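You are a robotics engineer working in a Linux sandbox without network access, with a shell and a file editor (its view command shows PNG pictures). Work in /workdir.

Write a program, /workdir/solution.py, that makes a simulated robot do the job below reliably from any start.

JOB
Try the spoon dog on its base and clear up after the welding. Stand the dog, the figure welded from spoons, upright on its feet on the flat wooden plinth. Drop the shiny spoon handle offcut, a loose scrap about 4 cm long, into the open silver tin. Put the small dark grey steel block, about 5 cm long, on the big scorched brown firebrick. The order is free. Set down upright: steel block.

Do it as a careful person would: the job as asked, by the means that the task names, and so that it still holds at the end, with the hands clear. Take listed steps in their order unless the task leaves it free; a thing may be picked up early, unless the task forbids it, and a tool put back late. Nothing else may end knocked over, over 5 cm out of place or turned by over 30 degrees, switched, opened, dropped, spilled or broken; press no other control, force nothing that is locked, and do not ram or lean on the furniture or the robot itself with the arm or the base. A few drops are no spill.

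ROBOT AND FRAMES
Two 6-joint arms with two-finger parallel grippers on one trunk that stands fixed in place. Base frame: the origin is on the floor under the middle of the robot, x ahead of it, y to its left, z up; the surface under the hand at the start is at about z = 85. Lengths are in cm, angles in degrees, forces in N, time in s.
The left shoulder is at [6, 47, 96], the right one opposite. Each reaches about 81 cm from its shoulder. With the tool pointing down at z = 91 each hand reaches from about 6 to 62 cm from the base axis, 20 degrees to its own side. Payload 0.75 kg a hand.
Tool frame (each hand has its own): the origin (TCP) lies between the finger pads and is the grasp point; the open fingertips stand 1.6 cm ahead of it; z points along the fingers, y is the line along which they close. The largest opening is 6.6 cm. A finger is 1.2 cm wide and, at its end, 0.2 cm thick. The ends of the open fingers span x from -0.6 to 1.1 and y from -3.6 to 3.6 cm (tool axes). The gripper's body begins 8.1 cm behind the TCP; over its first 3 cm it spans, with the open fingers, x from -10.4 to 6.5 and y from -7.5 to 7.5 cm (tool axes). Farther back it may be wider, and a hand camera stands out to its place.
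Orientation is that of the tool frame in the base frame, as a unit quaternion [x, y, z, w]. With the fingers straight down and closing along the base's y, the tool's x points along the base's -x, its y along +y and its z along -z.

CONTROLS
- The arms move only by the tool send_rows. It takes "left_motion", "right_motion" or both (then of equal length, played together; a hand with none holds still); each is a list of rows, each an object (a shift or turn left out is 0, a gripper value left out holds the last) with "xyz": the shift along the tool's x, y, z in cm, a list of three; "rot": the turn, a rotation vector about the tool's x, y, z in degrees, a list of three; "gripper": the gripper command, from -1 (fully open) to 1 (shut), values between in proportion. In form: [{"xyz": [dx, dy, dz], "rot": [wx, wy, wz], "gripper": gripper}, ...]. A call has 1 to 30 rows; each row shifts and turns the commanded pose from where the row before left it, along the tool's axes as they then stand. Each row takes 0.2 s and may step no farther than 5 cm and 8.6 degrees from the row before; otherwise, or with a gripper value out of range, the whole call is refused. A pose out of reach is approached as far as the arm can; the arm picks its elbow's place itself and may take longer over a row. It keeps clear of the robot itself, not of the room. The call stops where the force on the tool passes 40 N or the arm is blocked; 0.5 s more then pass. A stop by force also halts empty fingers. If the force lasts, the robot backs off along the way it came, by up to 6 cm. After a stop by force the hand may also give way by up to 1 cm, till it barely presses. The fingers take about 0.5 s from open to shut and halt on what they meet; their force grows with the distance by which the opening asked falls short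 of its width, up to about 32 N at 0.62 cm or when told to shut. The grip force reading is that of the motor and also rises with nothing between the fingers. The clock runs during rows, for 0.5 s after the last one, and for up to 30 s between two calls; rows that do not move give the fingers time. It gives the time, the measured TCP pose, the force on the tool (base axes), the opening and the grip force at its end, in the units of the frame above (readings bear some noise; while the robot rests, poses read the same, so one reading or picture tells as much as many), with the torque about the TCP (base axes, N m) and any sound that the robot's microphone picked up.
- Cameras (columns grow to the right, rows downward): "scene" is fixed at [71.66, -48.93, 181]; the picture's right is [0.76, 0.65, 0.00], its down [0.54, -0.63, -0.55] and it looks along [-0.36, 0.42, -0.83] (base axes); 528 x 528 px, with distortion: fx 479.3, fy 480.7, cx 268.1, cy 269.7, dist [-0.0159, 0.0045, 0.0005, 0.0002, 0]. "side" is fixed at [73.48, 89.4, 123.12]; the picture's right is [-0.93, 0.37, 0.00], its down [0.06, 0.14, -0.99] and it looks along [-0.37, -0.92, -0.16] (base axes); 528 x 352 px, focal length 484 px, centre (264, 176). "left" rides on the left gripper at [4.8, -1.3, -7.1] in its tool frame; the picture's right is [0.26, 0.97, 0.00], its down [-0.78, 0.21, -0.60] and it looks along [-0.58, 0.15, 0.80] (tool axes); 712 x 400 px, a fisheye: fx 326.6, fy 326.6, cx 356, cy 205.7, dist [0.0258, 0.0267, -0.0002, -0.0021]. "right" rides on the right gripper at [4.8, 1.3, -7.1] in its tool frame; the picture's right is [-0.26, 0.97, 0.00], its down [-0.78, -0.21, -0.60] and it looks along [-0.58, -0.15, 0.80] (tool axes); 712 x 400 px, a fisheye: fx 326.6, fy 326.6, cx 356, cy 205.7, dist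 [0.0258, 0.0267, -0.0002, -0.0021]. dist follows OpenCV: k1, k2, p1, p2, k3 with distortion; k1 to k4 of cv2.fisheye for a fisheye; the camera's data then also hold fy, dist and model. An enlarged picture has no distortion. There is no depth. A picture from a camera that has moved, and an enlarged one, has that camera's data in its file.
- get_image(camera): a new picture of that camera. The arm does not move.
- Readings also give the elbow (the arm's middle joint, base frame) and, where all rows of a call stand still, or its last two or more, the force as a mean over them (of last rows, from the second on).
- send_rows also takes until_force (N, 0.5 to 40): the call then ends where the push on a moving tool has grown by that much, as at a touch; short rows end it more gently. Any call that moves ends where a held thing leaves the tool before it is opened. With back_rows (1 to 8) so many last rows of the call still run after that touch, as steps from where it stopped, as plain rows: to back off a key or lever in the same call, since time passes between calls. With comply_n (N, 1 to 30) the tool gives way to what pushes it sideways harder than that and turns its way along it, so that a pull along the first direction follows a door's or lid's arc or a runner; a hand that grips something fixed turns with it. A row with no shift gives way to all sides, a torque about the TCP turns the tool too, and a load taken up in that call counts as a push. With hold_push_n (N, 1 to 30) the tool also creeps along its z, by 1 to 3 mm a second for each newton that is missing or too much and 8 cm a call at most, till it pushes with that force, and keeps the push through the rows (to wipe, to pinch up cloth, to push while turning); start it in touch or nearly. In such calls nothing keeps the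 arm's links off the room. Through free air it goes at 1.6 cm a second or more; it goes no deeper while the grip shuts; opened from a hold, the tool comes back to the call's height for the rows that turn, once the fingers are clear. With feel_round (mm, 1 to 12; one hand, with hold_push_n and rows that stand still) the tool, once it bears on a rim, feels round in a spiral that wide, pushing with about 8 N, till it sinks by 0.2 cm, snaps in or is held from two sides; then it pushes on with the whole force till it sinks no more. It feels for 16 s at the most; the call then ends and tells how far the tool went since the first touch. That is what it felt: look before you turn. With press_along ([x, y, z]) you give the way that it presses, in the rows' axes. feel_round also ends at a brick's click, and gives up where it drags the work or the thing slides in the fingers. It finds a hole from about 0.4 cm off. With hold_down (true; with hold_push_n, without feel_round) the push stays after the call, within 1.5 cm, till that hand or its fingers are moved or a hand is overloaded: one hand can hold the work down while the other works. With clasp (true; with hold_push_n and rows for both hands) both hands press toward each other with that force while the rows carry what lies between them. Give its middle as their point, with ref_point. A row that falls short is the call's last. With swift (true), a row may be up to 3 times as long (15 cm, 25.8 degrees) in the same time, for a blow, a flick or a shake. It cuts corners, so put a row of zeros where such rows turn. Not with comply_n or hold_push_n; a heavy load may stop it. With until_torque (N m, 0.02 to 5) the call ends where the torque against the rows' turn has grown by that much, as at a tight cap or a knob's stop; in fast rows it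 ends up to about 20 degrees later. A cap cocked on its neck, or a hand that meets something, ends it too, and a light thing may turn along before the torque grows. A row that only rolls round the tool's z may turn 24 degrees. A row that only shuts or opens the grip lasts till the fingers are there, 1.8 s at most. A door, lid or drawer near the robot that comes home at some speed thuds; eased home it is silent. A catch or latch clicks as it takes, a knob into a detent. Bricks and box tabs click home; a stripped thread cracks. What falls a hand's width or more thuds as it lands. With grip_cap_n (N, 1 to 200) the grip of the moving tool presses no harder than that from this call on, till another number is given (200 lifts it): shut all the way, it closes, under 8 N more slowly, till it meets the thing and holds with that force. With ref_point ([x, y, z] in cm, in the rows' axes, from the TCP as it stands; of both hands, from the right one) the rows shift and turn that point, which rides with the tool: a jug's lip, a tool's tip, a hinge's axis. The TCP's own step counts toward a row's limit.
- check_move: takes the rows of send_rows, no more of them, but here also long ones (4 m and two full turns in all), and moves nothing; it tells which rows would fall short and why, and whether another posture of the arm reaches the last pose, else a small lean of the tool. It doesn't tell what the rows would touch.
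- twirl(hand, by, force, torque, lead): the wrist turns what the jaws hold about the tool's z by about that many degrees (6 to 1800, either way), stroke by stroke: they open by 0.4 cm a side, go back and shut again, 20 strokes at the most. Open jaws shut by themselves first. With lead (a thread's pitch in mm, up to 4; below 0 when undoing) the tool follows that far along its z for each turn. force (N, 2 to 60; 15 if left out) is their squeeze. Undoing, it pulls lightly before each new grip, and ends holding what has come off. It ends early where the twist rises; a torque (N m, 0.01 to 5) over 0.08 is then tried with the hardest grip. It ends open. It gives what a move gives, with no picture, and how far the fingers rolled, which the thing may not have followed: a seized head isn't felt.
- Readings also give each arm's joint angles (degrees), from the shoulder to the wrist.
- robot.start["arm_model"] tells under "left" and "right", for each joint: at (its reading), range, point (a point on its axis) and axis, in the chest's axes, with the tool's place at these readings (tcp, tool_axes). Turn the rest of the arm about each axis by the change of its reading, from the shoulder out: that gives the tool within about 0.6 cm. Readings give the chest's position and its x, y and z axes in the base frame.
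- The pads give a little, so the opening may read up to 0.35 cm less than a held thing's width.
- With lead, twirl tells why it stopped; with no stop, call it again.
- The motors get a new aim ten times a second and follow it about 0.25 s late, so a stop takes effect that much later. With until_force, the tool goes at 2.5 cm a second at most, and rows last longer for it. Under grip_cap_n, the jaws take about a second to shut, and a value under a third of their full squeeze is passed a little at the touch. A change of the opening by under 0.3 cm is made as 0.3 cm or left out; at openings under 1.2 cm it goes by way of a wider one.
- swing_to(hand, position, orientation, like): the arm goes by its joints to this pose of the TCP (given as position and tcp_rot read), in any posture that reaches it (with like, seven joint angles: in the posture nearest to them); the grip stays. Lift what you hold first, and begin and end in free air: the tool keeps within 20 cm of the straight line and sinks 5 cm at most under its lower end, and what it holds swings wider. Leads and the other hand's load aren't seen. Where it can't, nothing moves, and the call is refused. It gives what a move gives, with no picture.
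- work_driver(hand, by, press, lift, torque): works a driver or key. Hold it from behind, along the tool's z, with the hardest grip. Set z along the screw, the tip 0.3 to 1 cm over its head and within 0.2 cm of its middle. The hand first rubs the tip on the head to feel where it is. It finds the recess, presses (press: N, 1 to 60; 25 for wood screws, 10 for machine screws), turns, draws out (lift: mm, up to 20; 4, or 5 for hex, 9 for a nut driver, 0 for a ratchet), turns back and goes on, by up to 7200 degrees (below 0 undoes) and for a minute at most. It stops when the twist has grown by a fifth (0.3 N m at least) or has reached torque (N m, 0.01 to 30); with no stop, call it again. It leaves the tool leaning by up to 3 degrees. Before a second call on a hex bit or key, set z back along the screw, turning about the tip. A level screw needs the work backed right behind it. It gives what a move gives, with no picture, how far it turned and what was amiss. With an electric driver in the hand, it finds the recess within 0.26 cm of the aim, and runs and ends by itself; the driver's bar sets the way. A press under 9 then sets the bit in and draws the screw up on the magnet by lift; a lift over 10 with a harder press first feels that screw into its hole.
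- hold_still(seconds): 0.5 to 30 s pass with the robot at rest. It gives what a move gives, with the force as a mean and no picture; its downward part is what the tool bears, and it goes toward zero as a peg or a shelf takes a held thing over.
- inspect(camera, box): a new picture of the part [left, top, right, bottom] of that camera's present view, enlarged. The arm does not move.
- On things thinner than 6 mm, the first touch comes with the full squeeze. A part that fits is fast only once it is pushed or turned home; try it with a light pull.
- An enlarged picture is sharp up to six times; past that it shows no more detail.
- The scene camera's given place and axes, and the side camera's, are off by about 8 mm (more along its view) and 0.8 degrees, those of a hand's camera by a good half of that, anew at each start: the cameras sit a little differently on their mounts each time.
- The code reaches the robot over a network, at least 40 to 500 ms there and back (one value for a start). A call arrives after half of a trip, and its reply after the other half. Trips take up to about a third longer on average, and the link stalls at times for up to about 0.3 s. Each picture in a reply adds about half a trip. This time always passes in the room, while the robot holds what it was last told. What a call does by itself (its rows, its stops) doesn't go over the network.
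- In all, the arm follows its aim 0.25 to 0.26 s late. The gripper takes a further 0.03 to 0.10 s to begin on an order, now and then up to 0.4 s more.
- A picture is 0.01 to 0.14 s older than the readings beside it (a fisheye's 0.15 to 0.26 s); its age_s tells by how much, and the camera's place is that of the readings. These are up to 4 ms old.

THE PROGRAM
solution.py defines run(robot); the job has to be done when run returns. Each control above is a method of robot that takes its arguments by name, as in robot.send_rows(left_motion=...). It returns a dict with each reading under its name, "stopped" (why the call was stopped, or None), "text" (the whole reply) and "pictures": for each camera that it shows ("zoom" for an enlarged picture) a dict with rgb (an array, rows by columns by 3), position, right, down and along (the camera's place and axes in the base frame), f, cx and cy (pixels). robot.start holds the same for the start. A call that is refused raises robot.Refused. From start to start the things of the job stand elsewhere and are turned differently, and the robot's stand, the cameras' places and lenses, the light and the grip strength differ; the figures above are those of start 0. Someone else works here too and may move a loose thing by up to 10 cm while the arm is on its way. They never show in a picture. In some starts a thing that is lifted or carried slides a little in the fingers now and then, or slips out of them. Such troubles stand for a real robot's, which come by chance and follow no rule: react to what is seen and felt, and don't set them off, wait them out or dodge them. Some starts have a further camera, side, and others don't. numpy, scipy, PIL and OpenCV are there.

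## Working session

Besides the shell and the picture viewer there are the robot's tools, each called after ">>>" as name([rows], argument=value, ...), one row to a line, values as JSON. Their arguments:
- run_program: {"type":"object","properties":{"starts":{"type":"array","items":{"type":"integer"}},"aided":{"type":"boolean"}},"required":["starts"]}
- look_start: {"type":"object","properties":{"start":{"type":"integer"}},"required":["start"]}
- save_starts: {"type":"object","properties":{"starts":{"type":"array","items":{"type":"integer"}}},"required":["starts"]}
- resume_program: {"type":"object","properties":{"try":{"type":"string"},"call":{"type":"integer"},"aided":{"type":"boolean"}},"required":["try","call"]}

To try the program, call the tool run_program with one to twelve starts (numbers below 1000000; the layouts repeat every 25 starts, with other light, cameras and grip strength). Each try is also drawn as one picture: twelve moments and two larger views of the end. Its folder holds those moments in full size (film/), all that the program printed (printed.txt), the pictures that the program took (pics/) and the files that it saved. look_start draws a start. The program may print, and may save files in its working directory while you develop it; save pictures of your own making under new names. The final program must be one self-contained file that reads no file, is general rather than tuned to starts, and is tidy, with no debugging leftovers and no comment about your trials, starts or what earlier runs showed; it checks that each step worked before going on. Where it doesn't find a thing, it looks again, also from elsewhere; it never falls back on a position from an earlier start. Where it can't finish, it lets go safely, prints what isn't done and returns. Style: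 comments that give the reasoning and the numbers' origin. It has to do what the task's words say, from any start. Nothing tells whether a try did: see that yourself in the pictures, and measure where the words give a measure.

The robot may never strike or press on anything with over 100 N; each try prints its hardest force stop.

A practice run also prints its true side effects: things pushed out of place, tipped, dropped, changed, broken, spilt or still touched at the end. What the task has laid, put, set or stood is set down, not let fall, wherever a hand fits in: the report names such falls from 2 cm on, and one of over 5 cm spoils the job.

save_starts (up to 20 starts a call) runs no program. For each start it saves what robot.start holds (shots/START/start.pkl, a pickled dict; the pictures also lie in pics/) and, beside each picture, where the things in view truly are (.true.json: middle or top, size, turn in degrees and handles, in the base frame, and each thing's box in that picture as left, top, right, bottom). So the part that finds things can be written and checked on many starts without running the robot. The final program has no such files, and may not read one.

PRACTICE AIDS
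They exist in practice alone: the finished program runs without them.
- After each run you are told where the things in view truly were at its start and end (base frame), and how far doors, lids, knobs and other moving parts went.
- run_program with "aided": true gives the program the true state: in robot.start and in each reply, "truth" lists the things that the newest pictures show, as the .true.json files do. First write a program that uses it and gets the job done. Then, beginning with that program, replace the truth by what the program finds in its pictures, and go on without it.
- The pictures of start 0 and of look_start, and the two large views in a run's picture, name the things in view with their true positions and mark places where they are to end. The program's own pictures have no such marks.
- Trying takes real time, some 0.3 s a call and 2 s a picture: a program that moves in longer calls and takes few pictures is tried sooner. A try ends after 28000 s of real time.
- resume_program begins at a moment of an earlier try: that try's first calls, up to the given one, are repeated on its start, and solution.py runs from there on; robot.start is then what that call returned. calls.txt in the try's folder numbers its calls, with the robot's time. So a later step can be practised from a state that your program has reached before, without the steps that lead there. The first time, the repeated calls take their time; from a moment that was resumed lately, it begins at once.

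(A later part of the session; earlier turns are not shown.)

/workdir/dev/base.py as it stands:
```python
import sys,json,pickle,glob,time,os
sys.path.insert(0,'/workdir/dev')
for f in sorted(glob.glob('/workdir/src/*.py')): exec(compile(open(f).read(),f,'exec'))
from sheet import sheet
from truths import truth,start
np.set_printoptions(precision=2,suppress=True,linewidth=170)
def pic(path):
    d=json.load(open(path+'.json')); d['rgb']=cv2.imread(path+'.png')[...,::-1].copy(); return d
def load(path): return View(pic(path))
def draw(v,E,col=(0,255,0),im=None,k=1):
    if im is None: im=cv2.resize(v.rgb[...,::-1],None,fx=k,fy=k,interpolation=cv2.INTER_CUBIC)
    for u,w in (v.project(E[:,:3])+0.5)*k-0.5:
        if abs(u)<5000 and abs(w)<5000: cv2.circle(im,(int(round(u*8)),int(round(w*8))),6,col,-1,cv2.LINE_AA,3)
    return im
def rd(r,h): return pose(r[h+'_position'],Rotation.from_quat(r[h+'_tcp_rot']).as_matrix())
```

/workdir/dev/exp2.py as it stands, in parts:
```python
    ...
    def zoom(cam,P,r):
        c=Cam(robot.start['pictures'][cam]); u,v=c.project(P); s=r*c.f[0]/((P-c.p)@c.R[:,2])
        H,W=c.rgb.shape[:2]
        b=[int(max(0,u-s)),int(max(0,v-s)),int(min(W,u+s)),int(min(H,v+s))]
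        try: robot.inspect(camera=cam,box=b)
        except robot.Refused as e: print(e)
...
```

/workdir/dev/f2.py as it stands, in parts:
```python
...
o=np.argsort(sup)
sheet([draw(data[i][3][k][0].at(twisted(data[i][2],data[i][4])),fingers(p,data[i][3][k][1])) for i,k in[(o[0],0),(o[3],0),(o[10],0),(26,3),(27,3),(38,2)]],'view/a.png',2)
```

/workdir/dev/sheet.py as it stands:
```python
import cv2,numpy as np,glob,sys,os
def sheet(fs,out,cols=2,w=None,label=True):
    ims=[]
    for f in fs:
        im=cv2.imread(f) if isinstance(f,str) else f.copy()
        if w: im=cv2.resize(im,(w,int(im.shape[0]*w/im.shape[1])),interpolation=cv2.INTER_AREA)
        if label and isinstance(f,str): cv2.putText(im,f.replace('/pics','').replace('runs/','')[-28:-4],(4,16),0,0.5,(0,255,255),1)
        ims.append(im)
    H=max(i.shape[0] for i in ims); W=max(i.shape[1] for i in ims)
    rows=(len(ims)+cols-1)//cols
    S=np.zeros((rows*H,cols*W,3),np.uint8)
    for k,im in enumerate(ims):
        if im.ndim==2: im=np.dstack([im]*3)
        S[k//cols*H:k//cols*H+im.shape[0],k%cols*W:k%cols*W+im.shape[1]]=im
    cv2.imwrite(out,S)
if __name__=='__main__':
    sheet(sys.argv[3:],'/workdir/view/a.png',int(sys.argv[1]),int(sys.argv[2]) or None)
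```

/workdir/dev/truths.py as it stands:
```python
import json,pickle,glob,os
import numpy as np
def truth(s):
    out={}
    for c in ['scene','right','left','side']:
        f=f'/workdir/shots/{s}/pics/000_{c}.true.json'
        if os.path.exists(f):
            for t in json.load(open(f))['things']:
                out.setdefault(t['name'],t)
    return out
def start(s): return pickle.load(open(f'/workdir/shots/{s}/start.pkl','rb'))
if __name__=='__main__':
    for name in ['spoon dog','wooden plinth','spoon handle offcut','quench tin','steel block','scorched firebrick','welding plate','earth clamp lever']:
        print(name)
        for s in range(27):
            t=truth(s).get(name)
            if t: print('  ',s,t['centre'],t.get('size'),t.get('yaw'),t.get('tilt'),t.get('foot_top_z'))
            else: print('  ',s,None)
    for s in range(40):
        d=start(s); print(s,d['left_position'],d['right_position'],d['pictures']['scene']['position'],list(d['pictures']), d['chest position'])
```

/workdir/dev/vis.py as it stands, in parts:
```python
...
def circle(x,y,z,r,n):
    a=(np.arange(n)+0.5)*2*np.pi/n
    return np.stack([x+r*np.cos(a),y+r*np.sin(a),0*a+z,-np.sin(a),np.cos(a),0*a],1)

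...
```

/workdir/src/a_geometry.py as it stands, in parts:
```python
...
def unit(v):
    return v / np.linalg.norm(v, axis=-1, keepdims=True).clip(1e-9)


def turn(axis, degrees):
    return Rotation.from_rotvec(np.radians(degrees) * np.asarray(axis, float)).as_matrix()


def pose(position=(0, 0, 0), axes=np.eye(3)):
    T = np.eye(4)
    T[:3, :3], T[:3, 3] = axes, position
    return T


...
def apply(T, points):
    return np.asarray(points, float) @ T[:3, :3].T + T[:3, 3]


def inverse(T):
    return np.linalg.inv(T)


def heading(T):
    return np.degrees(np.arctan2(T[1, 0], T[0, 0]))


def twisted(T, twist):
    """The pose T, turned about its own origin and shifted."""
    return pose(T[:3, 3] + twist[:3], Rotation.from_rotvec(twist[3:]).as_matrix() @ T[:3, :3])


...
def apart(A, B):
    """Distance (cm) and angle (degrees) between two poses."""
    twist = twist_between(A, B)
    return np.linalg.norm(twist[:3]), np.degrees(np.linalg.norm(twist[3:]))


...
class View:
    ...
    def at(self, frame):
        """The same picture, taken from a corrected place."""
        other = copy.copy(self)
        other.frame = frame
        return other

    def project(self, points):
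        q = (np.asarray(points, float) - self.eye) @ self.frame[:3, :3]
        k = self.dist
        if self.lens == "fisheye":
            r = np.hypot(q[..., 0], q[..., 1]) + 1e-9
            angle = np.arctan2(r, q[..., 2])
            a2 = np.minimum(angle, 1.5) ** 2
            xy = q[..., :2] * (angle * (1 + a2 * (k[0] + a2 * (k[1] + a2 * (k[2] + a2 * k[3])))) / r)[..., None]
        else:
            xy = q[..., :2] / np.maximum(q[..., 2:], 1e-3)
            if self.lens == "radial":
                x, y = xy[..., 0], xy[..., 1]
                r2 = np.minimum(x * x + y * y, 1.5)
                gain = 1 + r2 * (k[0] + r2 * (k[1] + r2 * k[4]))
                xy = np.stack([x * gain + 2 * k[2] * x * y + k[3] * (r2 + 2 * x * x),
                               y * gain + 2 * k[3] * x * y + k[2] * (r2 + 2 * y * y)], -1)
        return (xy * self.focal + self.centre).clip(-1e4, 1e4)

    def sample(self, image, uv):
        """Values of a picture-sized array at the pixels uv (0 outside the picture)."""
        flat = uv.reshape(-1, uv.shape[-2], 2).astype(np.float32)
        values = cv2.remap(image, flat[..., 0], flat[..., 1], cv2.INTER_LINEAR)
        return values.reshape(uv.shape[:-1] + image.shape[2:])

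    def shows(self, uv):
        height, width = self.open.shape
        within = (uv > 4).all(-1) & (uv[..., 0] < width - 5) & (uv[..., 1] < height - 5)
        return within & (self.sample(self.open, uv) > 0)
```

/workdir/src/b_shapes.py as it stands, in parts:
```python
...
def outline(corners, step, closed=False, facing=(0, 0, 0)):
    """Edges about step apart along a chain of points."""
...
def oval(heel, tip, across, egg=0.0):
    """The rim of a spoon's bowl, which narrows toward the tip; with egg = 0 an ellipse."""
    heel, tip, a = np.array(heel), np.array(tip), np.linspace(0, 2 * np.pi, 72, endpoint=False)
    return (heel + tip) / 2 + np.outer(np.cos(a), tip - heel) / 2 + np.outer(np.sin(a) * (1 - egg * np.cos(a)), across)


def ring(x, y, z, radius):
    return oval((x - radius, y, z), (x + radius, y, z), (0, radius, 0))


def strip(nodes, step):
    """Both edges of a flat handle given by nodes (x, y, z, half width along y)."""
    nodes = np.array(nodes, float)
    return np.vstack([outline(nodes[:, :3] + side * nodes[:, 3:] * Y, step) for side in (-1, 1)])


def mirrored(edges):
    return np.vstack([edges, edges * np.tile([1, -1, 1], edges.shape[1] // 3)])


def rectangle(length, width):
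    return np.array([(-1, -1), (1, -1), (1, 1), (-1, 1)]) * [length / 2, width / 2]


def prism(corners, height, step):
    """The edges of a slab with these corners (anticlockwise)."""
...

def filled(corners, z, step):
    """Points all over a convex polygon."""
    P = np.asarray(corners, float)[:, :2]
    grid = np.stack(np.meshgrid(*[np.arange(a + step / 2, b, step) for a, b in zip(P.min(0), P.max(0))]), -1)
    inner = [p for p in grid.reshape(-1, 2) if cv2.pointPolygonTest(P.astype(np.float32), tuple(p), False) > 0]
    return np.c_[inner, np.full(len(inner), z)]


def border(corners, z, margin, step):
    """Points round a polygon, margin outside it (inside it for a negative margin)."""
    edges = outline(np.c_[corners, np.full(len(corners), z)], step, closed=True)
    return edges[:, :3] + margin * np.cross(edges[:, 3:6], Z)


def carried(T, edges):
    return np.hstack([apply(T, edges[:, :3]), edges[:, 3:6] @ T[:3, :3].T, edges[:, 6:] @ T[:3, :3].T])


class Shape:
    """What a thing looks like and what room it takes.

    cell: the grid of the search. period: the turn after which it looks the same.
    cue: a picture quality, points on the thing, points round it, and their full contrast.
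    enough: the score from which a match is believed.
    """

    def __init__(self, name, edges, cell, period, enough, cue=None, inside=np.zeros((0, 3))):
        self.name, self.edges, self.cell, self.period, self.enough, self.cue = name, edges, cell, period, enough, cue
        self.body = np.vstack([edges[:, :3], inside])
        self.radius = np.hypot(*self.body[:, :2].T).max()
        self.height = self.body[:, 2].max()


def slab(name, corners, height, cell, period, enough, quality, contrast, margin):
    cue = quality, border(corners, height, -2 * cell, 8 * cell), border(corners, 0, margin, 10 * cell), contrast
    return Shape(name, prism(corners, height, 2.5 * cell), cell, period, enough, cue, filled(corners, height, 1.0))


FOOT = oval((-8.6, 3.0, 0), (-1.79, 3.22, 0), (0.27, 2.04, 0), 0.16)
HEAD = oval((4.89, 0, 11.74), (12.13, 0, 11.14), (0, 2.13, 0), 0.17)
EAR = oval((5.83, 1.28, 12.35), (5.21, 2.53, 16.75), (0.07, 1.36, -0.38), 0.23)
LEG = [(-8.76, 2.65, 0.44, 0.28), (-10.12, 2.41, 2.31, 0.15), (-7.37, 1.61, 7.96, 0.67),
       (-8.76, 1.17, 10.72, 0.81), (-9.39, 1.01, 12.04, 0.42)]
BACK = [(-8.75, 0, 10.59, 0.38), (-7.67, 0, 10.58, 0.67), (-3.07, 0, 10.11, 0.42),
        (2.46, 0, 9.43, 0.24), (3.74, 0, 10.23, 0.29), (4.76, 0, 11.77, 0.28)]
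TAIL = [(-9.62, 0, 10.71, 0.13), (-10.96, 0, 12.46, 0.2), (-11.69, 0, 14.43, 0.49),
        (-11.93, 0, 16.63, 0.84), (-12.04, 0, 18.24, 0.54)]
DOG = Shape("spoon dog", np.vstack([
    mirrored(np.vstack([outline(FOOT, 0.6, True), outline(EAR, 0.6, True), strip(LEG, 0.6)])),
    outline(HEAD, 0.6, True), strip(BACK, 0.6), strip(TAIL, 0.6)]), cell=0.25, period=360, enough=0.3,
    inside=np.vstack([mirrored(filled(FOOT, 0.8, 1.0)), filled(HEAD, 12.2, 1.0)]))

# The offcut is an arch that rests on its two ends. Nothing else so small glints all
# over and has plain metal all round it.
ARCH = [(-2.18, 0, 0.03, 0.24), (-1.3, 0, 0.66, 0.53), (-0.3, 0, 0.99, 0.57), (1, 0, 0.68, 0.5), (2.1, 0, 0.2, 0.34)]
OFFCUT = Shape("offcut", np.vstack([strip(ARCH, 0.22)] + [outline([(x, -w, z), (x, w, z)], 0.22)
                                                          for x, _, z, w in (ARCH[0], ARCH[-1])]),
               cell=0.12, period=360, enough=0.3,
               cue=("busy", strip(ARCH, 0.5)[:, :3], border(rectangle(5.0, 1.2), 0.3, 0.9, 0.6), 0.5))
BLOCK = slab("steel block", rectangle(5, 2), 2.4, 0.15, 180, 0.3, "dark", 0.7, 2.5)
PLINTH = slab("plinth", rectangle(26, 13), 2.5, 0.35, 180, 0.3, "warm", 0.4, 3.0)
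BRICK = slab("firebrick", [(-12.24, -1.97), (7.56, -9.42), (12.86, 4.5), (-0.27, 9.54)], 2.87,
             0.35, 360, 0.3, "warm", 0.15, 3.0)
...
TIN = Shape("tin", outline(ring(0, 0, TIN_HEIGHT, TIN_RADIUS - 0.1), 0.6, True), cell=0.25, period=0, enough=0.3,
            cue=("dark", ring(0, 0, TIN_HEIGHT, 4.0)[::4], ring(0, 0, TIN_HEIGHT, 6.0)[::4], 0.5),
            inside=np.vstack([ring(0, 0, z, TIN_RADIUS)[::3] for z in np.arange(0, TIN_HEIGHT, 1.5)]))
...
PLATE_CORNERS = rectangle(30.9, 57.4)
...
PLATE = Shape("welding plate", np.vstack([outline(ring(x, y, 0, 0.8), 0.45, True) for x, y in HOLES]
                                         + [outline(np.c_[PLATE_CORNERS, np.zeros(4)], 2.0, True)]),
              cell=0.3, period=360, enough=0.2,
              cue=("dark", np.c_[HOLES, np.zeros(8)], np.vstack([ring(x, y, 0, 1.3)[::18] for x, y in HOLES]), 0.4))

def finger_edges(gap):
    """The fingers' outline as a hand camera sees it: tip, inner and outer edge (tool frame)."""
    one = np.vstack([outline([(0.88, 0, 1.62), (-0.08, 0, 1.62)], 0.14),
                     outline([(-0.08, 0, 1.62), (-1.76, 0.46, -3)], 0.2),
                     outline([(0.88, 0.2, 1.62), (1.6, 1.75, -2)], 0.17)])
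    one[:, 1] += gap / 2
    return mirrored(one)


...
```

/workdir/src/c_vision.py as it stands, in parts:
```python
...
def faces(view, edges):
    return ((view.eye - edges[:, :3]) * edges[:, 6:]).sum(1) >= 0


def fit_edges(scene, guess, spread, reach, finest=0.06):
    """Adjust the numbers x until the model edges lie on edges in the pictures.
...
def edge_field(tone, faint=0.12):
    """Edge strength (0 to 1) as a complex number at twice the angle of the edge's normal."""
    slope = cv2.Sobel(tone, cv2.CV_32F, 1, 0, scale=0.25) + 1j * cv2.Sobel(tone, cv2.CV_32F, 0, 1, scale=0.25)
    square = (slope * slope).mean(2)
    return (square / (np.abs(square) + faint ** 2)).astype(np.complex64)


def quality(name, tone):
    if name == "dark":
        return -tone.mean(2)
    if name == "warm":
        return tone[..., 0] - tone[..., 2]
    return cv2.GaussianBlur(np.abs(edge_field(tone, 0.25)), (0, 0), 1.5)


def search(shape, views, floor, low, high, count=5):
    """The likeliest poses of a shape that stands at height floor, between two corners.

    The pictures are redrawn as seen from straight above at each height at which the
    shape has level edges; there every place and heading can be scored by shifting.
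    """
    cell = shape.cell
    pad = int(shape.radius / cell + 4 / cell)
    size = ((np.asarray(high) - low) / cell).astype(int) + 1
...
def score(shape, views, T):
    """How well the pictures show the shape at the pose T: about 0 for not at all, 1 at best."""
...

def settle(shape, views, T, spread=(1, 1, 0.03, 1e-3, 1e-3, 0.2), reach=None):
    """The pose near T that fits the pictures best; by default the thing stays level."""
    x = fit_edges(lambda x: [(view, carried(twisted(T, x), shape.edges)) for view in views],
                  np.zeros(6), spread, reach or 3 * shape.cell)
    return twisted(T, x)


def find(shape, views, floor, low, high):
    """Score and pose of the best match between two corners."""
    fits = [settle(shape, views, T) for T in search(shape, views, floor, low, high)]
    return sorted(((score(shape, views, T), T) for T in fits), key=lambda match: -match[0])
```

```bash
cd /workdir
python3 - <<'EOF'
s=open('/workdir/src/a_geometry.py').read()
s=s.replace('''    def project(self, points):''','''    def without(self, hulls, margin=2):
        """The same picture, with convex bodies (each a set of points) counted as unseen."""
        other = copy.copy(self)
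        hidden = np.zeros_like(self.open)
        for points in hulls:
            cv2.fillConvexPoly(hidden, cv2.convexHull(self.project(points).astype(np.int32)), 1)
        other.open = self.open & (1 - cv2.dilate(hidden, np.ones((2 * margin + 1,) * 2)))
        return other

    def project(self, points):''')
open('/workdir/src/a_geometry.py','w').write(s)
s=open('/workdir/src/b_shapes.py').read()
s=s.replace('''                                         + [outline(np.c_[PLATE_CORNERS, np.zeros(4)], 2.0, True)]),''','''                                         + [outline(np.c_[PLATE_CORNERS, np.zeros(4)], 1.5, True)]),''')
open('/workdir/src/b_shapes.py','w').write(s)
EOF
cat > dev/s2.py <<'EOF'
from base import *
def calibrate(views):
    out=[]
    for T in search(PLATE,views,87,(25,-45),(60,45),count=6):
        def fix(x): return twisted(T,np.r_[0,0,x[:3],0])@inverse(T)
        def plate(x): return twisted(T,np.r_[x[3:5],0,0,0,x[5]])
        x=fit_edges(lambda x:[(v.at(fix(x)@v.frame),carried(plate(x),PLATE.edges)) for v in views],np.zeros(6),[2,.02,.02,2,2,.05],1.0)
        x=x+0
        vs=[v.at(fix(x)@v.frame) for v in views]
        out.append((score(PLATE,vs,plate(x)),plate(x),fix(x),x))
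    return sorted(out,key=lambda m:-m[0])
res={}
for f in sorted(glob.glob('runs/007_start*')):
    s=int(f.split('start')[1]); t=truth(s)
    views=[load(p[:-4]) for p in sorted(glob.glob(f+'/pics/*zoom.png'))]
    t0=time.time(); m=calibrate(views); pc=np.array(t['welding plate']['centre']); P=m[0][1]
    second=[a[0] for a in m if apart(a[1],P)[0]>3 or apart(a[1],P)[1]>20]
    print(s,len(views),f'plate {m[0][0]:.2f}',np.round(second[:1],2),P[:2,3]-pc[:2],round(heading(P),1),m[0][3][0].round(2),np.degrees(m[0][3][1:3]),round(time.time()-t0,1))
    views=[v.at(m[0][2]@v.frame) for v in views]; out='    '; W=pose(pc+[0,0,1])@inverse(P)
    res[s]=(m[0][2],P,W); hide=[]
    for shape,name,floor in((PLINTH,'wooden plinth',87),(BRICK,'scorched firebrick',87),(TIN,'quench tin',85),(DOG,'spoon dog',87),(BLOCK,'steel block',87),(OFFCUT,'spoon handle offcut',87)):
        box=((20,-60),(90,60)) if shape is TIN else (P[:2,3]-[17,31],P[:2,3]+[17,31])
        t0=time.time(); mm=find(shape,[v.without(hide) for v in views],floor,*box); c=np.array(t[name]['centre']); T=W@mm[0][1]
        second=[a for a,U in mm if apart(U,mm[0][1])[0]>2]
        dy=(heading(T)-t[name]['yaw']+45)%90-45
        out+=f' | {shape.name[:6]} {mm[0][0]:.2f} {second[0] if second else 0:4.2f} {np.round(T[:2,3]-c[:2],1)} {dy:2.0f} {time.time()-t0:.1f}s'
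        if shape in(PLINTH,BRICK,BLOCK): hide.append(apply(mm[0][1],shape.body))
        if shape is TIN: out+='\n    '
    print(out,flush=True)
pickle.dump(res,open('dev/cal7.pkl','wb'))
EOF
rm dev/cal.pkl; time python3 dev/s2.py
```

```text
1 5 plate 0.74 [0.63] [-1.47 -0.3 ] 0.9 -0.32 [0.84 0.34] 1.8
     | plinth 0.78 0.57 [ 0.1 -0.2]  1 0.4s | firebr 0.40 0.33 [4.9 5.2] -34 0.4s | tin 0.97 0.64 [-0.1 -0.1]  1 0.5s
     | spoon  0.47 0.23 [ 0.2 -0.3]  0 1.1s | steel  0.49 0.44 [ 2.4 30.9] -35 0.7s | offcut 0.56 0.52 [  9.2 -22.6] -13 1.4s
13 5 plate 0.80 [0.68] [-1.42  0.28] -0.2 0.31 [ 0.03 -0.46] 1.7
     | plinth 0.64 0.45 [0.1 0.1]  1 0.4s | firebr 0.52 0.44 [ 0.1 -0. ] -0 0.4s | tin 0.97 0.50 [-0. -0.] -44 0.4s
     | spoon  0.71 0.23 [0.2 0. ]  0 1.0s | steel  0.45 0.43 [-2.6  9.4] 42 0.5s | offcut 0.75 0.00 [ -0.2 -37.1] -12 1.5s
15 6 plate 0.74 [0.5] [0.42 1.03] -0.7 -0.42 [-0.49 -0.4 ] 1.8
     | plinth 0.90 0.66 [ 0.1 -0. ]  0 0.4s | firebr 0.43 0.34 [5.1 6.4] -17 0.5s | tin 0.97 0.73 [ 0.1 -0. ] -21 0.5s
     | spoon  0.47 0.20 [ 0.1 -0. ]  0 1.1s | steel  0.60 0.55 [-4.1 10.5] -30 0.5s | offcut 0.58 0.55 [  5.5 -24. ] 15 1.6s
17 6 plate 0.81 [0.71] [ 1.94 -0.71] -0.5 -0.18 [0.55 0.83] 1.5
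     | plinth 0.80 0.59 [-0.1 -0. ]  0 0.4s | firebr 0.62 0.51 [-0.1  0.1]  0 0.4s | tin 0.96 0.39 [-0.1 -0. ]  3 0.4s
     | spoon  0.57 0.15 [-0.1 -0.1]  1 0.9s | steel  0.64 0.59 [-0.6 10.6] 28 0.4s | offcut 0.82 0.69 [0.  0.1] -1 1.2s
20 5 plate 0.74 [0.74] [ 1.03 12.72] -179.4 -0.48 [0.73 0.34] 1.1
     | plinth 0.34 0.29 [-3.1 54.4] -12 0.3s | firebr 0.65 0.48 [ -6.3 -31.2] -0 0.3s | tin 0.95 0.30 [-56.9   4.9] -12 0.3s
     | spoon  0.55 0.17 [-9.8  6.8] -0 0.7s | steel  0.45 0.45 [25.2 16.6]  1 0.3s | offcut 0.62 0.57 [17.  -5.2] -35 1.0s
22 5 plate 0.80 [0.79] [ 0.48 13.43] -1.1 0.75 [-1.3  -0.79] 1.1
     | plinth 0.32 0.31 [12.9 -8.2] -9 0.3s | firebr 0.63 0.44 [ -0.1 -14. ]  1 0.3s | tin 0.86 0.52 [  0.2 -14.4] -10 0.3s
     | spoon  0.18 0.13 [ -7.4 -20. ] 16 0.7s | steel  0.57 0.48 [  1.8 -12.9]  0 0.3s | offcut 0.76 0.67 [  0.1 -14.1]  0 1.0s
23 6 plate 0.72 [0.66] [ 0.76 -1.22] 0.3 1.34 [-0.25  0.16] 1.3
     | plinth 0.84 0.61 [ 0.1 -0.1]  0 0.3s | firebr 0.61 0.40 [-0.  0.]  0 0.4s | tin 0.95 0.75 [0.1 0. ] -24 0.4s
     | spoon  0.47 0.20 [-0.  -0.1]  1 0.9s | steel  0.60 0.54 [  0.5 -43.8] -17 0.4s | offcut 0.62 0.54 [  2.2 -30.2] 41 1.2s
32 5 plate 0.81 [0.68] [ 0.11 -1.3 ] 0.4 2.39 [ 1.38 -0.03] 1.2
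     | plinth 0.82 0.60 [ 0.1 -0. ]  0 0.3s | firebr 0.56 0.36 [5.5 4.5] -37 0.3s | tin 0.95 0.53 [-0.  0.] -4 0.4s
     | spoon  0.45 0.20 [ 0.  -0.1]  1 0.9s | steel  0.57 0.46 [ 2.4 -1.6] -2 0.5s | offcut 0.56 0.45 [  4.2 -16. ] 40 1.2s
39 6 plate 0.79 [0.69] [ 0.18 -2.16] 0.0 -2.04 [ 0.73 -0.89] 1.3
     | plinth 0.88 0.62 [0.3 0. ] -0 0.4s | firebr 0.65 0.45 [0. 0.]  0 0.4s | tin 0.93 0.44 [-0.1  0. ] 35 0.4s
     | spoon  0.59 0.20 [0.2 0. ]  1 0.9s | steel  0.63 0.62 [ 5.8 -6.7] -19 0.5s | offcut 0.76 0.55 [0.3 0. ]  1 1.4s
6 5 plate 0.78 [0.76] [-0.84 -0.15] -0.1 -1.33 [ 0.13 -0.89] 1.6
     | plinth 0.76 0.44 [0.1 0.1] -0 0.4s | firebr 0.65 0.39 [ 0.1 -0. ]  0 0.4s | tin 0.95 0.54 [-0.1  0.1] -27 0.4s
     | spoon  0.62 0.15 [0.2 0.1]  1 1.0s | steel  0.56 0.49 [1.6 1.6]  4 0.5s | offcut 0.76 0.67 [ 0.3 -0. ] -1 1.4s
7 6 plate 0.80 [0.65] [-0.38 -0.53] -0.3 -1.65 [ 0.24 -0.52] 1.7
     | plinth 0.85 0.54 [ 0.1 -0. ]  1 0.4s | firebr 0.57 0.41 [-0. -0.]  0 0.4s | tin 0.92 0.59 [0.1 0. ] -3 0.5s
     | spoon  0.53 0.18 [ 0.1 -0. ]  1 1.1s | steel  0.60 0.49 [-1.8 -0.9]  0 0.5s | offcut 0.76 0.61 [ 24.8 -13.6] 25 1.5s
9 7 plate 0.76 [0.6] [-0.43  2.36] 0.2 -0.91 [-1.    0.11] 1.5
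     | plinth 0.87 0.63 [ 0.1 -0. ] -0 0.4s | firebr 0.35 0.31 [5.1 6.7] -24 0.5s | tin 0.97 0.56 [0.1 0. ] -8 0.5s
     | spoon  0.48 0.23 [0.1 0. ]  0 1.0s | steel  0.52 0.49 [ -3.9 -42.7] -27 0.5s | offcut 0.55 0.54 [ 11.8 -27.3] -18 1.4s
real	1m5.235s
user	1m5.487s
sys	0m2.345s
```

```bash
cd /workdir && cat > dev/s3.py <<'EOF'
from base import *
res=pickle.load(open('dev/cal7.pkl','rb')); ims=[]
for s in (1,9,32,22,20,13):
    fix,P,W=res[s]; views=[load(p[:-4]) for p in sorted(glob.glob(f'runs/007_start{s}/pics/*zoom.png'))]
    pc=np.array(truth(s)['welding plate']['centre'])
    xs=np.arange(-22,22,.1)+pc[0]; ys=np.arange(-38,42,.1)+pc[1]
    G=np.stack(np.broadcast_arrays(xs[:,None],ys[None,:],87.),-1); acc=0;w=0
    for v in views:
        uv=v.project(G); ok=v.shows(uv)[...,None]; acc=acc+v.sample(v.rgb,uv)*ok.astype(float); w=w+ok
    im=(acc/np.maximum(w,1)).astype(np.uint8)[...,::-1].copy(); cv2.putText(im,str(s),(5,20),0,.7,(0,255,255),2); ims.append(im)
sheet(ims,'view/a.png',2)
EOF
python3 dev/s3.py
```

```text
(no output)
```

View /workdir/view/a.png

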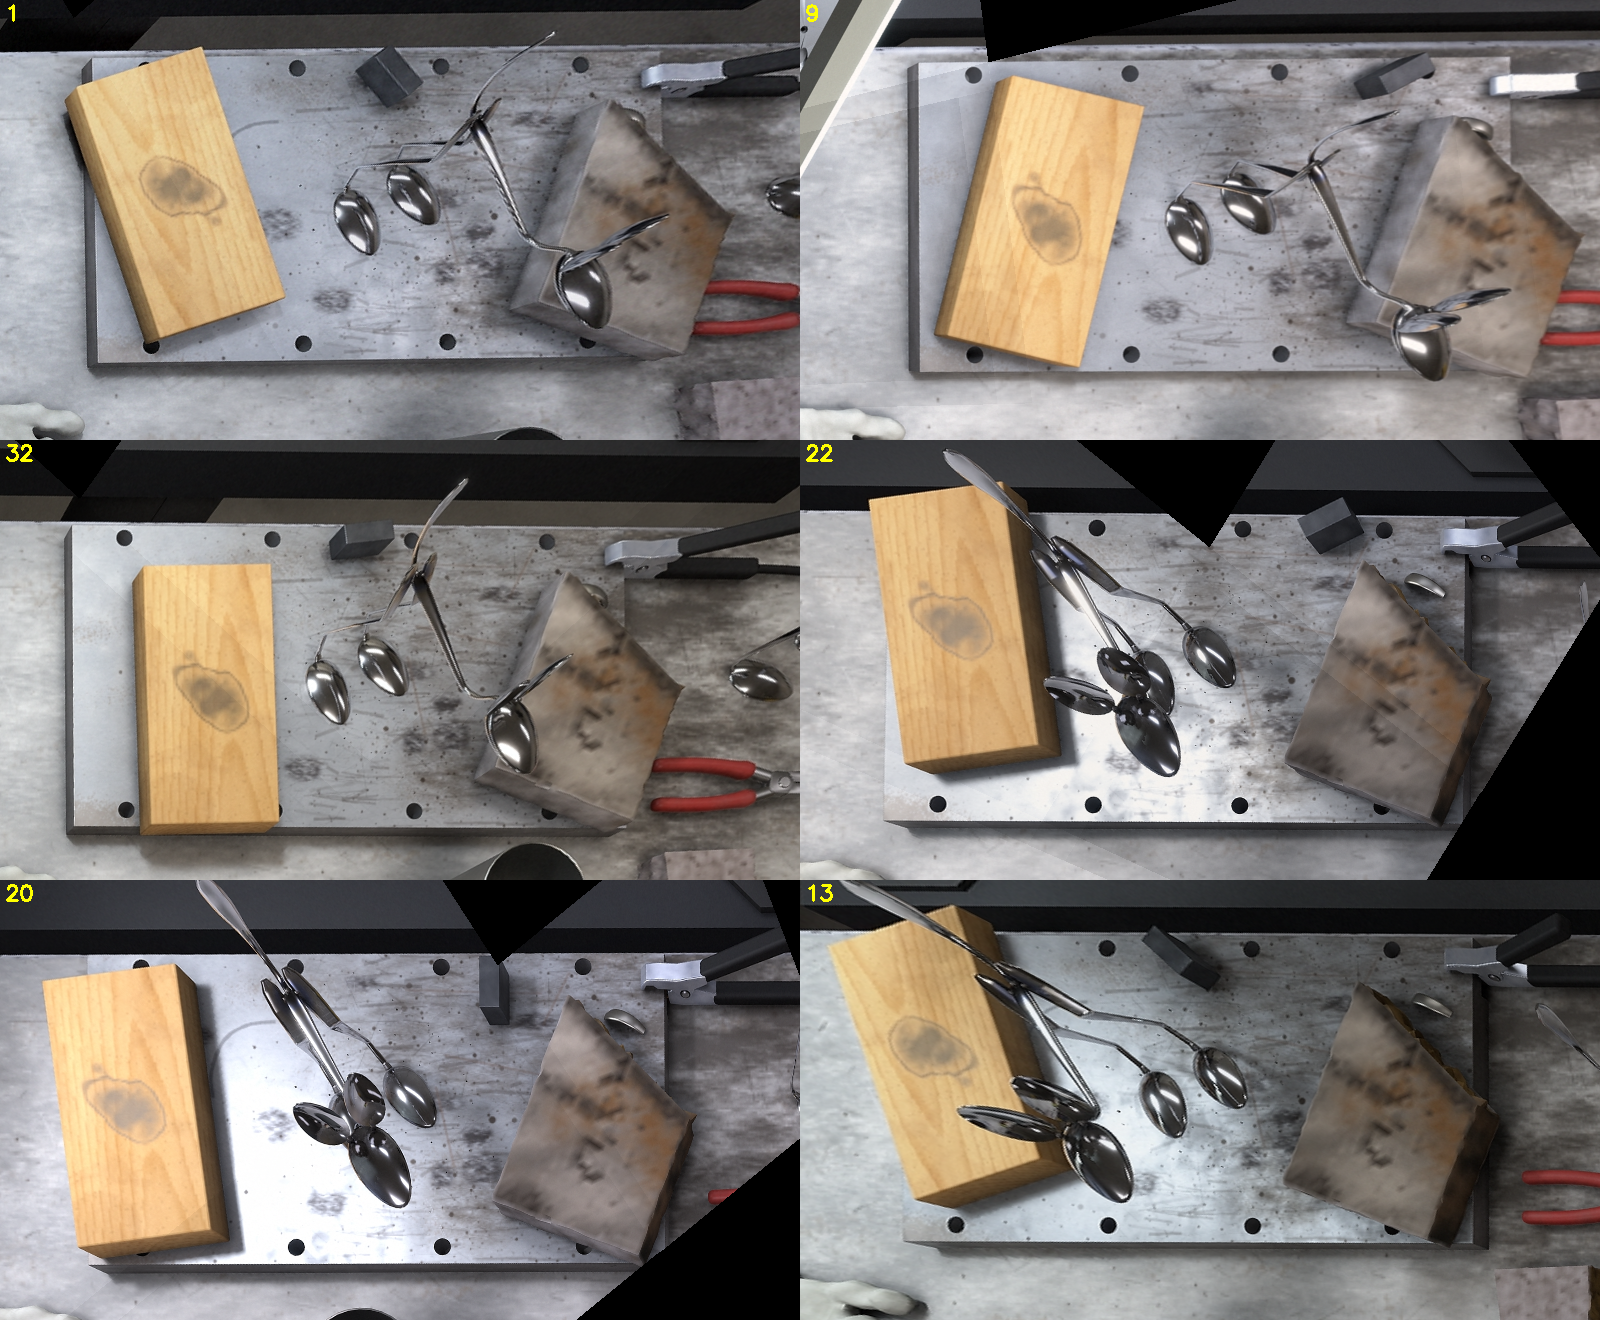

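```bash
cd /workdir && python3 - <<'EOF'
s=open('/workdir/src/b_shapes.py').read()
a=s.index('class Shape:'); b=s.index('def finger_edges')
s=s[:a]+'''class Shape:
    """What a thing looks like and what room it takes.

    parts: convex sets of points that together make up the thing.
    cell: the grid of the search. headings: the range in which to seek.
    enough: the score from which a match is believed.
    cue: a quality in which the thing differs from what is round it, and by how much.
    """

    def __init__(self, name, edges, parts, cell, headings, enough, cue=None):
        self.name, self.edges, self.parts = name, edges, parts
        self.cell, self.headings, self.enough, self.cue = cell, headings, enough, cue
        corners = np.vstack(parts)
        self.radius, self.height = np.hypot(*corners[:, :2].T).max(), corners[:, 2].max()
        self.footprint = cv2.convexHull(corners[:, :2].astype(np.float32))[:, 0].astype(float)
        self.body = np.vstack([edges[:, :3]] + [filled(p, p[:, 2].max(), 1.0) for p in parts])


def slab(name, corners, height, cell, headings, enough, cue):
    solid = np.vstack([np.c_[corners, np.full(len(corners), z)] for z in (0, height)])
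    return Shape(name, prism(corners, height, 2.5 * cell), [solid], cell, headings, enough, cue)


def dome(rim, bulge):
    return np.vstack([rim[::4], (rim[::4] + rim.mean(0)) / 2 + bulge])


def lengths(nodes):
    """The straight lengths of a handle, as parts."""
    ends = [np.array([(x, y - w, z), (x, y + w, z)]) for x, y, z, w in nodes]
    return [np.vstack(pair) for pair in zip(ends, ends[1:])]


# The dog stands on the rims of two spoon bowls; head and ears are three more.
FOOT = oval((-8.6, 3.0, 0), (-1.79, 3.22, 0), (0.27, 2.04, 0), 0.16)
HEAD = oval((4.89, 0, 11.74), (12.13, 0, 11.14), (0, 2.13, 0), 0.17)
EAR = oval((5.83, 1.28, 12.35), (5.21, 2.53, 16.75), (0.07, 1.36, -0.38), 0.23)
LEG = [(-8.76, 2.65, 0.44, 0.28), (-10.12, 2.41, 2.31, 0.15), (-7.37, 1.61, 7.96, 0.67),
       (-8.76, 1.17, 10.72, 0.81), (-9.39, 1.01, 12.04, 0.42)]
BACK = [(-8.75, 0, 10.59, 0.38), (-7.67, 0, 10.58, 0.67), (-3.07, 0, 10.11, 0.42),
        (2.46, 0, 9.43, 0.24), (3.74, 0, 10.23, 0.29), (4.76, 0, 11.77, 0.28)]
TAIL = [(-9.62, 0, 10.71, 0.13), (-10.96, 0, 12.46, 0.2), (-11.69, 0, 14.43, 0.49),
        (-11.93, 0, 16.63, 0.84), (-12.04, 0, 18.24, 0.54)]
DOG = Shape("spoon dog",
            np.vstack([mirrored(np.vstack([outline(FOOT, 0.6, True), outline(EAR, 0.6, True), strip(LEG, 0.6)])),
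                       outline(HEAD, 0.6, True), strip(BACK, 0.6), strip(TAIL, 0.6)]),
            [part * [1, side, 1] for part in [dome(FOOT, 0.9 * Z), dome(EAR, -0.6 * X)] + lengths(LEG)
             for side in (-1, 1)] + [dome(HEAD, 0.9 * Z)] + lengths(BACK) + lengths(TAIL),
            cell=0.25, headings=(0, 360), enough=0.33)

# The offcut is an arch on its two ends. It glints all over, with plain metal round it.
ARCH = [(-2.18, 0, 0.03, 0.24), (-1.3, 0, 0.66, 0.53), (-0.3, 0, 0.99, 0.57), (1, 0, 0.68, 0.5), (2.1, 0, 0.2, 0.34)]
OFFCUT = Shape("offcut",
               np.vstack([strip(ARCH, 0.22)] + [outline([(x, -w, z), (x, w, z)], 0.22) for x, _, z, w in ARCH[::4]]),
               [np.vstack(lengths(ARCH))], cell=0.12, headings=(0, 360), enough=0.5, cue=("busy", 0.4))

BLOCK = slab("steel block", rectangle(5, 2), 2.4, 0.15, (0, 180), 0.5, ("dark", 0.6))
PLINTH = slab("plinth", rectangle(26, 13), 2.5, 0.35, (0, 180), 0.5, ("warm", 0.4))
BRICK = slab("firebrick", [(-12.24, -1.97), (7.56, -9.42), (12.86, 4.5), (-0.27, 9.54)], 2.87,
             0.35, (0, 360), 0.4, ("warm", 0.1))

TIN_RADIUS, TIN_HEIGHT = 5.0, 11.5
TIN = Shape("tin", outline(ring(0, 0, TIN_HEIGHT, TIN_RADIUS - 0.1), 0.6, True),
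            [np.vstack([ring(0, 0, z, TIN_RADIUS)[::3] for z in (0, TIN_HEIGHT)])],
            cell=0.25, headings=(0, 1), enough=0.55)

# The plate's frame lies in its top. It has eight bolt holes and lies about square to the robot.
PLATE_CORNERS = rectangle(30.9, 57.4)
HOLES = [(x, y) for x in (-13.95, 13.8) for y in (-23.33, -8.0, 6.5, 20.6)]
PLATE = Shape("welding plate",
              np.vstack([outline(ring(x, y, 0, 0.8), 0.45, True) for x, y in HOLES]
                        + [prism(PLATE_CORNERS, 2, 1.3) - [0, 0, 2, 0, 0, 0, 0, 0, 0]]),
              [np.c_[PLATE_CORNERS, np.zeros(4)]], cell=0.25, headings=(-20, 20), enough=0.35)


'''+s[b:]
s=s.replace('''    inner = [p for p in grid.reshape(-1, 2) if cv2.pointPolygonTest(P.astype(np.float32), tuple(p), False) > 0]
    return np.c_[inner, np.full(len(inner), z)]
''','''    inner = grid.reshape(-1, 2)[depth_in(P, grid.reshape(-1, 2)) > 0]
    return np.c_[inner, np.full(len(inner), z)]
''').replace('''def filled(''','''def depth_in(corners, points):
    """How far inside the corners' convex hull the points lie, seen from above."""
    hull = cv2.convexHull(np.asarray(corners)[:, :2].astype(np.float32))[:, 0]
    inward = unit(np.roll(hull, -1, 0) - hull)[:, ::-1] * [-1, 1]
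    return (np.asarray(points)[..., :2] @ inward.T - (hull * inward).sum(1)).min(-1)


def filled(''')
open('/workdir/src/b_shapes.py','w').write(s)

s=open('/workdir/src/c_vision.py').read()
a=s.index('def search('); b=s.index('def settle(')
s=s[:a]+'''def search(shape, views, floor, spots, count=6):
    """The likeliest poses of a shape that stands at height floor, on one of the spots.

    The pictures are redrawn as seen from straight above at each height at which the
    shape has level edges; there every place and heading can be scored by shifting.
    The spots are points 1 cm apart.
    """
    cell, low = shape.cell, spots[:, :2].min(0) - 0.5
    pad = int((shape.radius + 3) / cell)
    size = ((spots[:, :2].max(0) + 0.5 - low) / cell).astype(int) + 1
    xs, ys = (low[k] + cell * np.arange(-pad, size[k] + pad) for k in (0, 1))
    grid = np.stack(np.broadcast_arrays(xs, ys[:, None], floor), -1)

    def from_above(z, measure):
        total, weight = 0, np.zeros(grid.shape[:2], np.float32)
        for view in views:
            uv = view.project(grid + z * Z)
            shown = cv2.erode(view.shows(uv).astype(np.uint8), np.ones((3, 3))) > 0
            if shown.any():
                values = measure(view.sample(view.tone, uv))
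                if not np.iscomplexobj(values):  # each camera has its own brightness and cast
                    values = values - np.median(values[shown])
                total, weight = total + values * shown, weight + shown
        return total / np.maximum(weight, 1)

    def gathered(fields, points):
        total = np.zeros(size[::-1], np.float32)
        for field, (i, j) in zip(fields, np.round(points[:, :2] / cell).astype(int) + pad):
            total += field[j:j + size[1], i:i + size[0]]
        return total / len(points)

    edges = shape.edges[np.abs(shape.edges[:, 5]) < 0.65]
    levels = np.round(edges[:, 2] / (2.5 * cell))
    responses = {}
    for level in set(levels):
        field = from_above(edges[levels == level, 2].mean(), edge_field)
        responses[level] = [cv2.GaussianBlur(-(field * np.exp(-1j * k * np.pi / 4)).real.astype(np.float32),
                                             (0, 0), 0.8) for k in range(8)]
    if shape.cue:
        name, contrast = shape.cue
        under, over = (from_above(z, lambda tone: quality(name, tone)) for z in (0, shape.height))
        # A solid hides its own footprint at every height; beside it, one height shows past it.
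        on_map, off_map = (np.tanh(pick(under, over) / contrast) for pick in (np.minimum, np.minimum))
        inner, outer = (border(shape.footprint, 0, k * cell, 6 * cell) for k in (-3, 4))

    best, best_turn = np.full(size[::-1], -1.0), np.zeros(size[::-1])
    sight = views[-1].eye - spots.mean(0)
    for angle in np.arange(*shape.headings, np.degrees(2 * cell / shape.radius)):
        T = pose(axes=turn(Z, angle))
        E = carried(T, edges)
        shown = E[:, 6:] @ sight >= 0
        ways = np.round(np.arctan2(E[:, 4], E[:, 3]) * 8 / np.pi).astype(int) % 8
        score = gathered([responses[level][k] for level, k in zip(levels[shown], ways[shown])], E[shown])
        if shape.cue:
            score += 0.7 * (gathered([on_map] * len(inner), apply(T, inner))
                            - gathered([off_map] * len(outer), apply(T, outer)))
        best_turn[score > best] = angle
        best = np.maximum(best, score)
    best[cKDTree(spots[:, :2]).query(grid[pad:-pad, pad:-pad, :2], p=np.inf, distance_upper_bound=0.6)[0] > 1] = -2
    found = []
    for _ in range(count):
        j, i = np.unravel_index(best.argmax(), best.shape)
        found.append(pose((low[0] + i * cell, low[1] + j * cell, floor), turn(Z, best_turn[j, i])))
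        cv2.circle(best, (int(i), int(j)), 8, -2.0, -1)
    return found


def score(shape, views, T):
    """How well the pictures show the shape at the pose T: about 0 for not at all, 1 at best."""
    edges, total, seen = carried(T, shape.edges), 0.0, 0.0
    for view in views:
        uv = view.project(edges[:, :3])
        shown = view.shows(uv) & faces(view, edges)
        if shown.sum() < 5:
            continue
        # The picture is judged at about the coarseness of the shape's own grid.
        per_cell = shape.cell * view.focal[0] / np.linalg.norm(T[:3, 3] - view.eye)
        shrink = min(1, 1.5 / per_cell)
        tone = cv2.resize(view.tone, None, fx=shrink, fy=shrink, interpolation=cv2.INTER_AREA)
        along = unit(view.project(edges[:, :3] + 0.01 * edges[:, 3:6]) - uv) @ [1, 1j]
        field = view.sample(edge_field(tone)[..., None].view(np.float32), (uv + 0.5) * shrink - 0.5) @ [1, 1j]
        value = -(field * along.conj() ** 2).real[shown].mean()
        if shape.cue:
            name, contrast = shape.cue
            hull = cv2.convexHull(view.project(apply(T, shape.parts[0])).astype(np.float32))[:, 0]
            rims = [border(hull, 0, k * per_cell, 2 * per_cell)[:, :2] for k in (-2, 5)]
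            rims = [rim[view.shows(rim)] for rim in rims]
            if all(len(rim) for rim in rims):
                on, off = (view.sample(quality(name, tone), (rim + 0.5) * shrink - 0.5) for rim in rims)
                value = (value + 0.7 * np.tanh(2 * (on[:, None] - off) / contrast).mean()) / 1.7
        share = shown.sum() / faces(view, edges).sum()
        total, seen = total + value * share, seen + share
    return total / max(seen, 0.7)  # what is mostly hidden cannot score in full


'''+s[b:]
s=s.replace('''def find(shape, views, floor, low, high):
    """Score and pose of the best match between two corners."""
    fits = [settle(shape, views, T) for T in search(shape, views, floor, low, high)]''','''def find(shape, views, floor, spots):
    """Scores and poses of the best matches on these spots, the best first."""
    fits = [settle(shape, views, T) for T in search(shape, views, floor, spots)]''')
open('/workdir/src/c_vision.py','w').write(s)
EOF
cat > dev/s2.py <<'EOF'
from base import *
def calibrate(views):
    out=[]
    for T in search(PLATE,views,87,filled(rectangle(36,90)+[43,0],87,1),count=5):
        def fix(x): return twisted(T,np.r_[0,0,x[:3],0])@inverse(T)
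        def plate(x): return twisted(T,np.r_[x[3:5],0,0,0,x[5]])
        x=fit_edges(lambda x:[(v.at(fix(x)@v.frame),carried(plate(x),PLATE.edges)) for v in views],np.zeros(6),[2,.02,.02,2,2,.05],1.0)
        vs=[v.at(fix(x)@v.frame) for v in views]
        out.append((score(PLATE,vs,plate(x)),plate(x),fix(x),x))
    return sorted(out,key=lambda m:-m[0])
res={}
for f in sorted(glob.glob('runs/007_start*')):
    s=int(f.split('start')[1]); t=truth(s)
    views=[load(p[:-4]) for p in sorted(glob.glob(f+'/pics/*zoom.png'))]
    t0=time.time(); m=calibrate(views); pc=np.array(t['welding plate']['centre']); P=m[0][1]
    second=[a[0] for a in m if apart(a[1],P)[0]>3 or apart(a[1],P)[1]>20]
    print(s,len(views),f'plate {m[0][0]:.2f}',np.round(second[:1],2),P[:2,3]-pc[:2],round(heading(P),1),m[0][3][0].round(2),np.degrees(m[0][3][1:3]),round(time.time()-t0,1),end='')
    views=[v.at(m[0][2]@v.frame) for v in views]; out=''; W=pose(pc+[0,0,1])@inverse(P)
    res[s]=(m[0][2],P,W); hide=[]
    for shape,name,floor in((TIN,'quench tin',85),(DOG,'spoon dog',87),(PLINTH,'wooden plinth',87),(BRICK,'scorched firebrick',87),(BLOCK,'steel block',87),(OFFCUT,'spoon handle offcut',87)):
        spots=filled(rectangle(70,120)+[55,0],85,1) if shape is TIN else filled(apply(P,PLATE.parts[0]),87,1)
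        t0=time.time(); mm=find(shape,[v.without(hide) for v in views],floor,spots); c=np.array(t[name]['centre']); T=W@mm[0][1]
        second=[a for a,U in mm if apart(U,mm[0][1])[0]>2]
        dy=(heading(T)-t[name]['yaw']+45)%90-45
        out+=f' | {shape.name[:6]} {mm[0][0]:.2f} {second[0] if second else 0:4.2f} {np.round(T[:2,3]-c[:2],1)} {dy:2.0f} {time.time()-t0:.1f}s'
        hide+=[apply(mm[0][1],p) for p in shape.parts]
        if shape is DOG: out+='\n    '
    print(out,flush=True)
pickle.dump(res,open('dev/cal7.pkl','wb'))
EOF
time python3 dev/s2.py
```

```text
1 5 plate 0.52 [0.36] [-1.63 -0.12] 1.2 -0.1 [ 0.78 -0.19] 1.1 | tin 0.96 0.45 [-0.  0.]  1 0.3s | spoon  0.44 0.21 [ 0.1 -0.2]  1 1.1s
     | plinth 0.81 0.52 [ 0.  -0.2]  1 0.4s | firebr 0.42 0.40 [0.2 0.2]  0 0.5s | steel  0.64 0.27 [ 0.5 -0.2]  0 0.6s | offcut 0.48 0.46 [ -6.5 -39. ] 22 1.3s
13 5 plate 0.66 [0.51] [-1.38  0.33] -0.3 0.27 [-0.06 -0.44] 1.1 | tin 0.96 0.34 [-0.   0.1] -44 0.3s | spoon  0.65 0.21 [0.2 0. ]  0 1.1s
     | plinth 0.83 0.56 [0.1 0.1]  1 0.5s | firebr 0.70 0.39 [0.1 0. ] -0 0.5s | steel  0.53 0.32 [0.3 0.1] -0 0.7s | offcut 0.72 0.39 [0.2 0.1] -4 1.3s
15 6 plate 0.63 [0.23] [0.43 1.07] -0.7 -0.37 [-0.54 -0.41] 1.1 | tin 0.95 0.50 [ 0.1 -0. ] -21 0.3s | spoon  0.44 0.28 [ 0.1 -0. ]  0 1.2s
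     | plinth 0.90 0.60 [ 0.1 -0. ]  0 0.6s | firebr 0.38 0.34 [  1.7 -45.9] 21 0.6s | steel  0.69 0.31 [0.1 0. ]  0 0.7s | offcut 0.61 0.43 [0.  0.2] -5 1.5s
17 6 plate 0.73 [0.48] [ 1.97 -0.7 ] -0.5 -0.21 [0.56 0.86] 1.3 | tin 0.94 0.31 [-0.1 -0. ]  3 0.4s | spoon  0.58 0.18 [-0.1 -0.1]  1 1.2s
     | plinth 0.82 0.54 [-0.1 -0. ]  0 0.5s | firebr 0.58 0.41 [-0.1  0. ]  0 0.6s | steel  0.46 0.38 [0.1 0. ]  1 0.7s | offcut 0.81 0.58 [-0.  0.]  0 1.5s
20 5 plate 0.63 [0.53] [ 1.07 -0.18] 0.2 -0.41 [0.05 0.07] 1.0 | tin 0.94 0.31 [0.1 0. ] -12 0.3s | spoon  0.55 0.16 [ 0.1 -0. ]  0 1.1s
     | plinth 0.84 0.59 [ 0.1 -0. ]  0 0.5s | firebr 0.68 0.54 [ 0. -0.]  0 0.5s | steel  0.75 0.30 [ 0.1 -0. ]  0 0.5s | offcut 0.71 0.56 [0. 0.] -1 1.3s
22 5 plate 0.66 [0.64] [ 0.5  13.46] -1.1 0.74 [-1.35 -0.79] 1.0 | tin 0.75 0.30 [  0.1 -14.4] -10 0.3s | spoon  0.38 0.21 [ -0.2 -14.6]  2 1.1s
     | plinth 0.33 0.30 [12.9 -7.8] -9 0.5s | firebr 0.67 0.46 [ -0.1 -14. ]  1 0.5s | steel  0.46 0.36 [ 13. -43.] -17 0.5s | offcut 0.74 0.51 [  0.1 -14.1]  0 1.1s
23 6 plate 0.61 [0.42] [ 0.73 -1.25] 0.3 1.38 [-0.2   0.14] 1.2 | tin 0.93 0.41 [ 0.1 -0. ] -24 0.4s | spoon  0.49 0.21 [-0.  -0.1]  1 1.2s
     | plinth 0.87 0.52 [ 0. -0.]  0 0.6s | firebr 0.64 0.45 [-0.  0.]  0 0.6s | steel  0.68 0.60 [0.1 0. ] -1 0.7s | offcut 0.74 0.54 [0.2 0.5] -8 1.4s
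32 5 plate 0.58 [0.45] [ 0.88 -1.73] -0.1 0.97 [0.37 1.1 ] 1.1 | tin 0.70 0.30 [ 0.1 -1. ] -1 0.3s | spoon  0.42 0.14 [ 0.3 -0.7]  0 1.1s
     | plinth 0.79 0.54 [ 0.2 -0.1]  0 0.5s | firebr 0.42 0.36 [5.7 3.6] -35 0.5s | steel  0.54 0.33 [ 0.4 -0.6]  1 0.7s | offcut 0.50 0.45 [-2.7  2.9] 23 1.5s
39 6 plate 0.65 [0.47] [ 0.22 -2.14] 0.0 -2.08 [ 0.67 -0.9 ] 1.2 | tin 0.87 0.34 [-0.1  0.1] 35 0.3s | spoon  0.57 0.18 [0.1 0.1]  1 1.3s
     | plinth 0.89 0.57 [0.2 0. ] -0 0.5s | firebr 0.64 0.42 [0. 0.]  0 0.6s | steel  0.55 0.38 [0.3 0.1]  1 0.7s | offcut 0.74 0.45 [0.3 0. ]  1 1.4s
6 5 plate 0.58 [0.53] [-0.8  -0.13] -0.1 -1.37 [ 0.01 -0.84] 1.1 | tin 0.93 0.52 [-0.1  0.2] -27 0.3s | spoon  0.60 0.17 [0.2 0.1]  1 1.1s
     | plinth 0.87 0.52 [0.1 0. ] -0 0.5s | firebr 0.67 0.41 [ 0.1 -0. ]  0 0.5s | steel  0.47 0.30 [1.6 1.6]  4 0.6s | offcut 0.75 0.41 [ 0.3 -0. ] -1 1.3s
7 6 plate 0.71 [0.4] [-0.37 -0.53] -0.3 -1.64 [ 0.24 -0.54] 1.2 | tin 0.87 0.29 [0.  0.1] -3 0.3s | spoon  0.53 0.19 [ 0. -0.]  1 1.2s
     | plinth 0.87 0.58 [ 0. -0.]  1 0.6s | firebr 0.52 0.35 [-0. -0.]  0 0.5s | steel  0.55 0.20 [25.3 -8.6] -4 0.6s | offcut 0.75 0.52 [-0.1 -0.5]  7 1.4s
9 7 plate 0.60 [] [-0.44  2.28] 0.2 -0.82 [-0.5  0.2] 1.2 | tin 0.96 0.35 [0.1 0.1] -8 0.4s | spoon  0.47 0.23 [0.1 0.1]  0 1.3s
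     | plinth 0.88 0.57 [ 0.1 -0. ] -0 0.6s | firebr 0.51 0.46 [  2.6 -46.4] 21 0.6s | steel  0.67 0.40 [0.  0.5] -0 0.7s | offcut 0.52 0.40 [-0.3 -0.1]  7 1.6s
real	1m10.019s
user	1m7.844s
sys	0m2.231s
```

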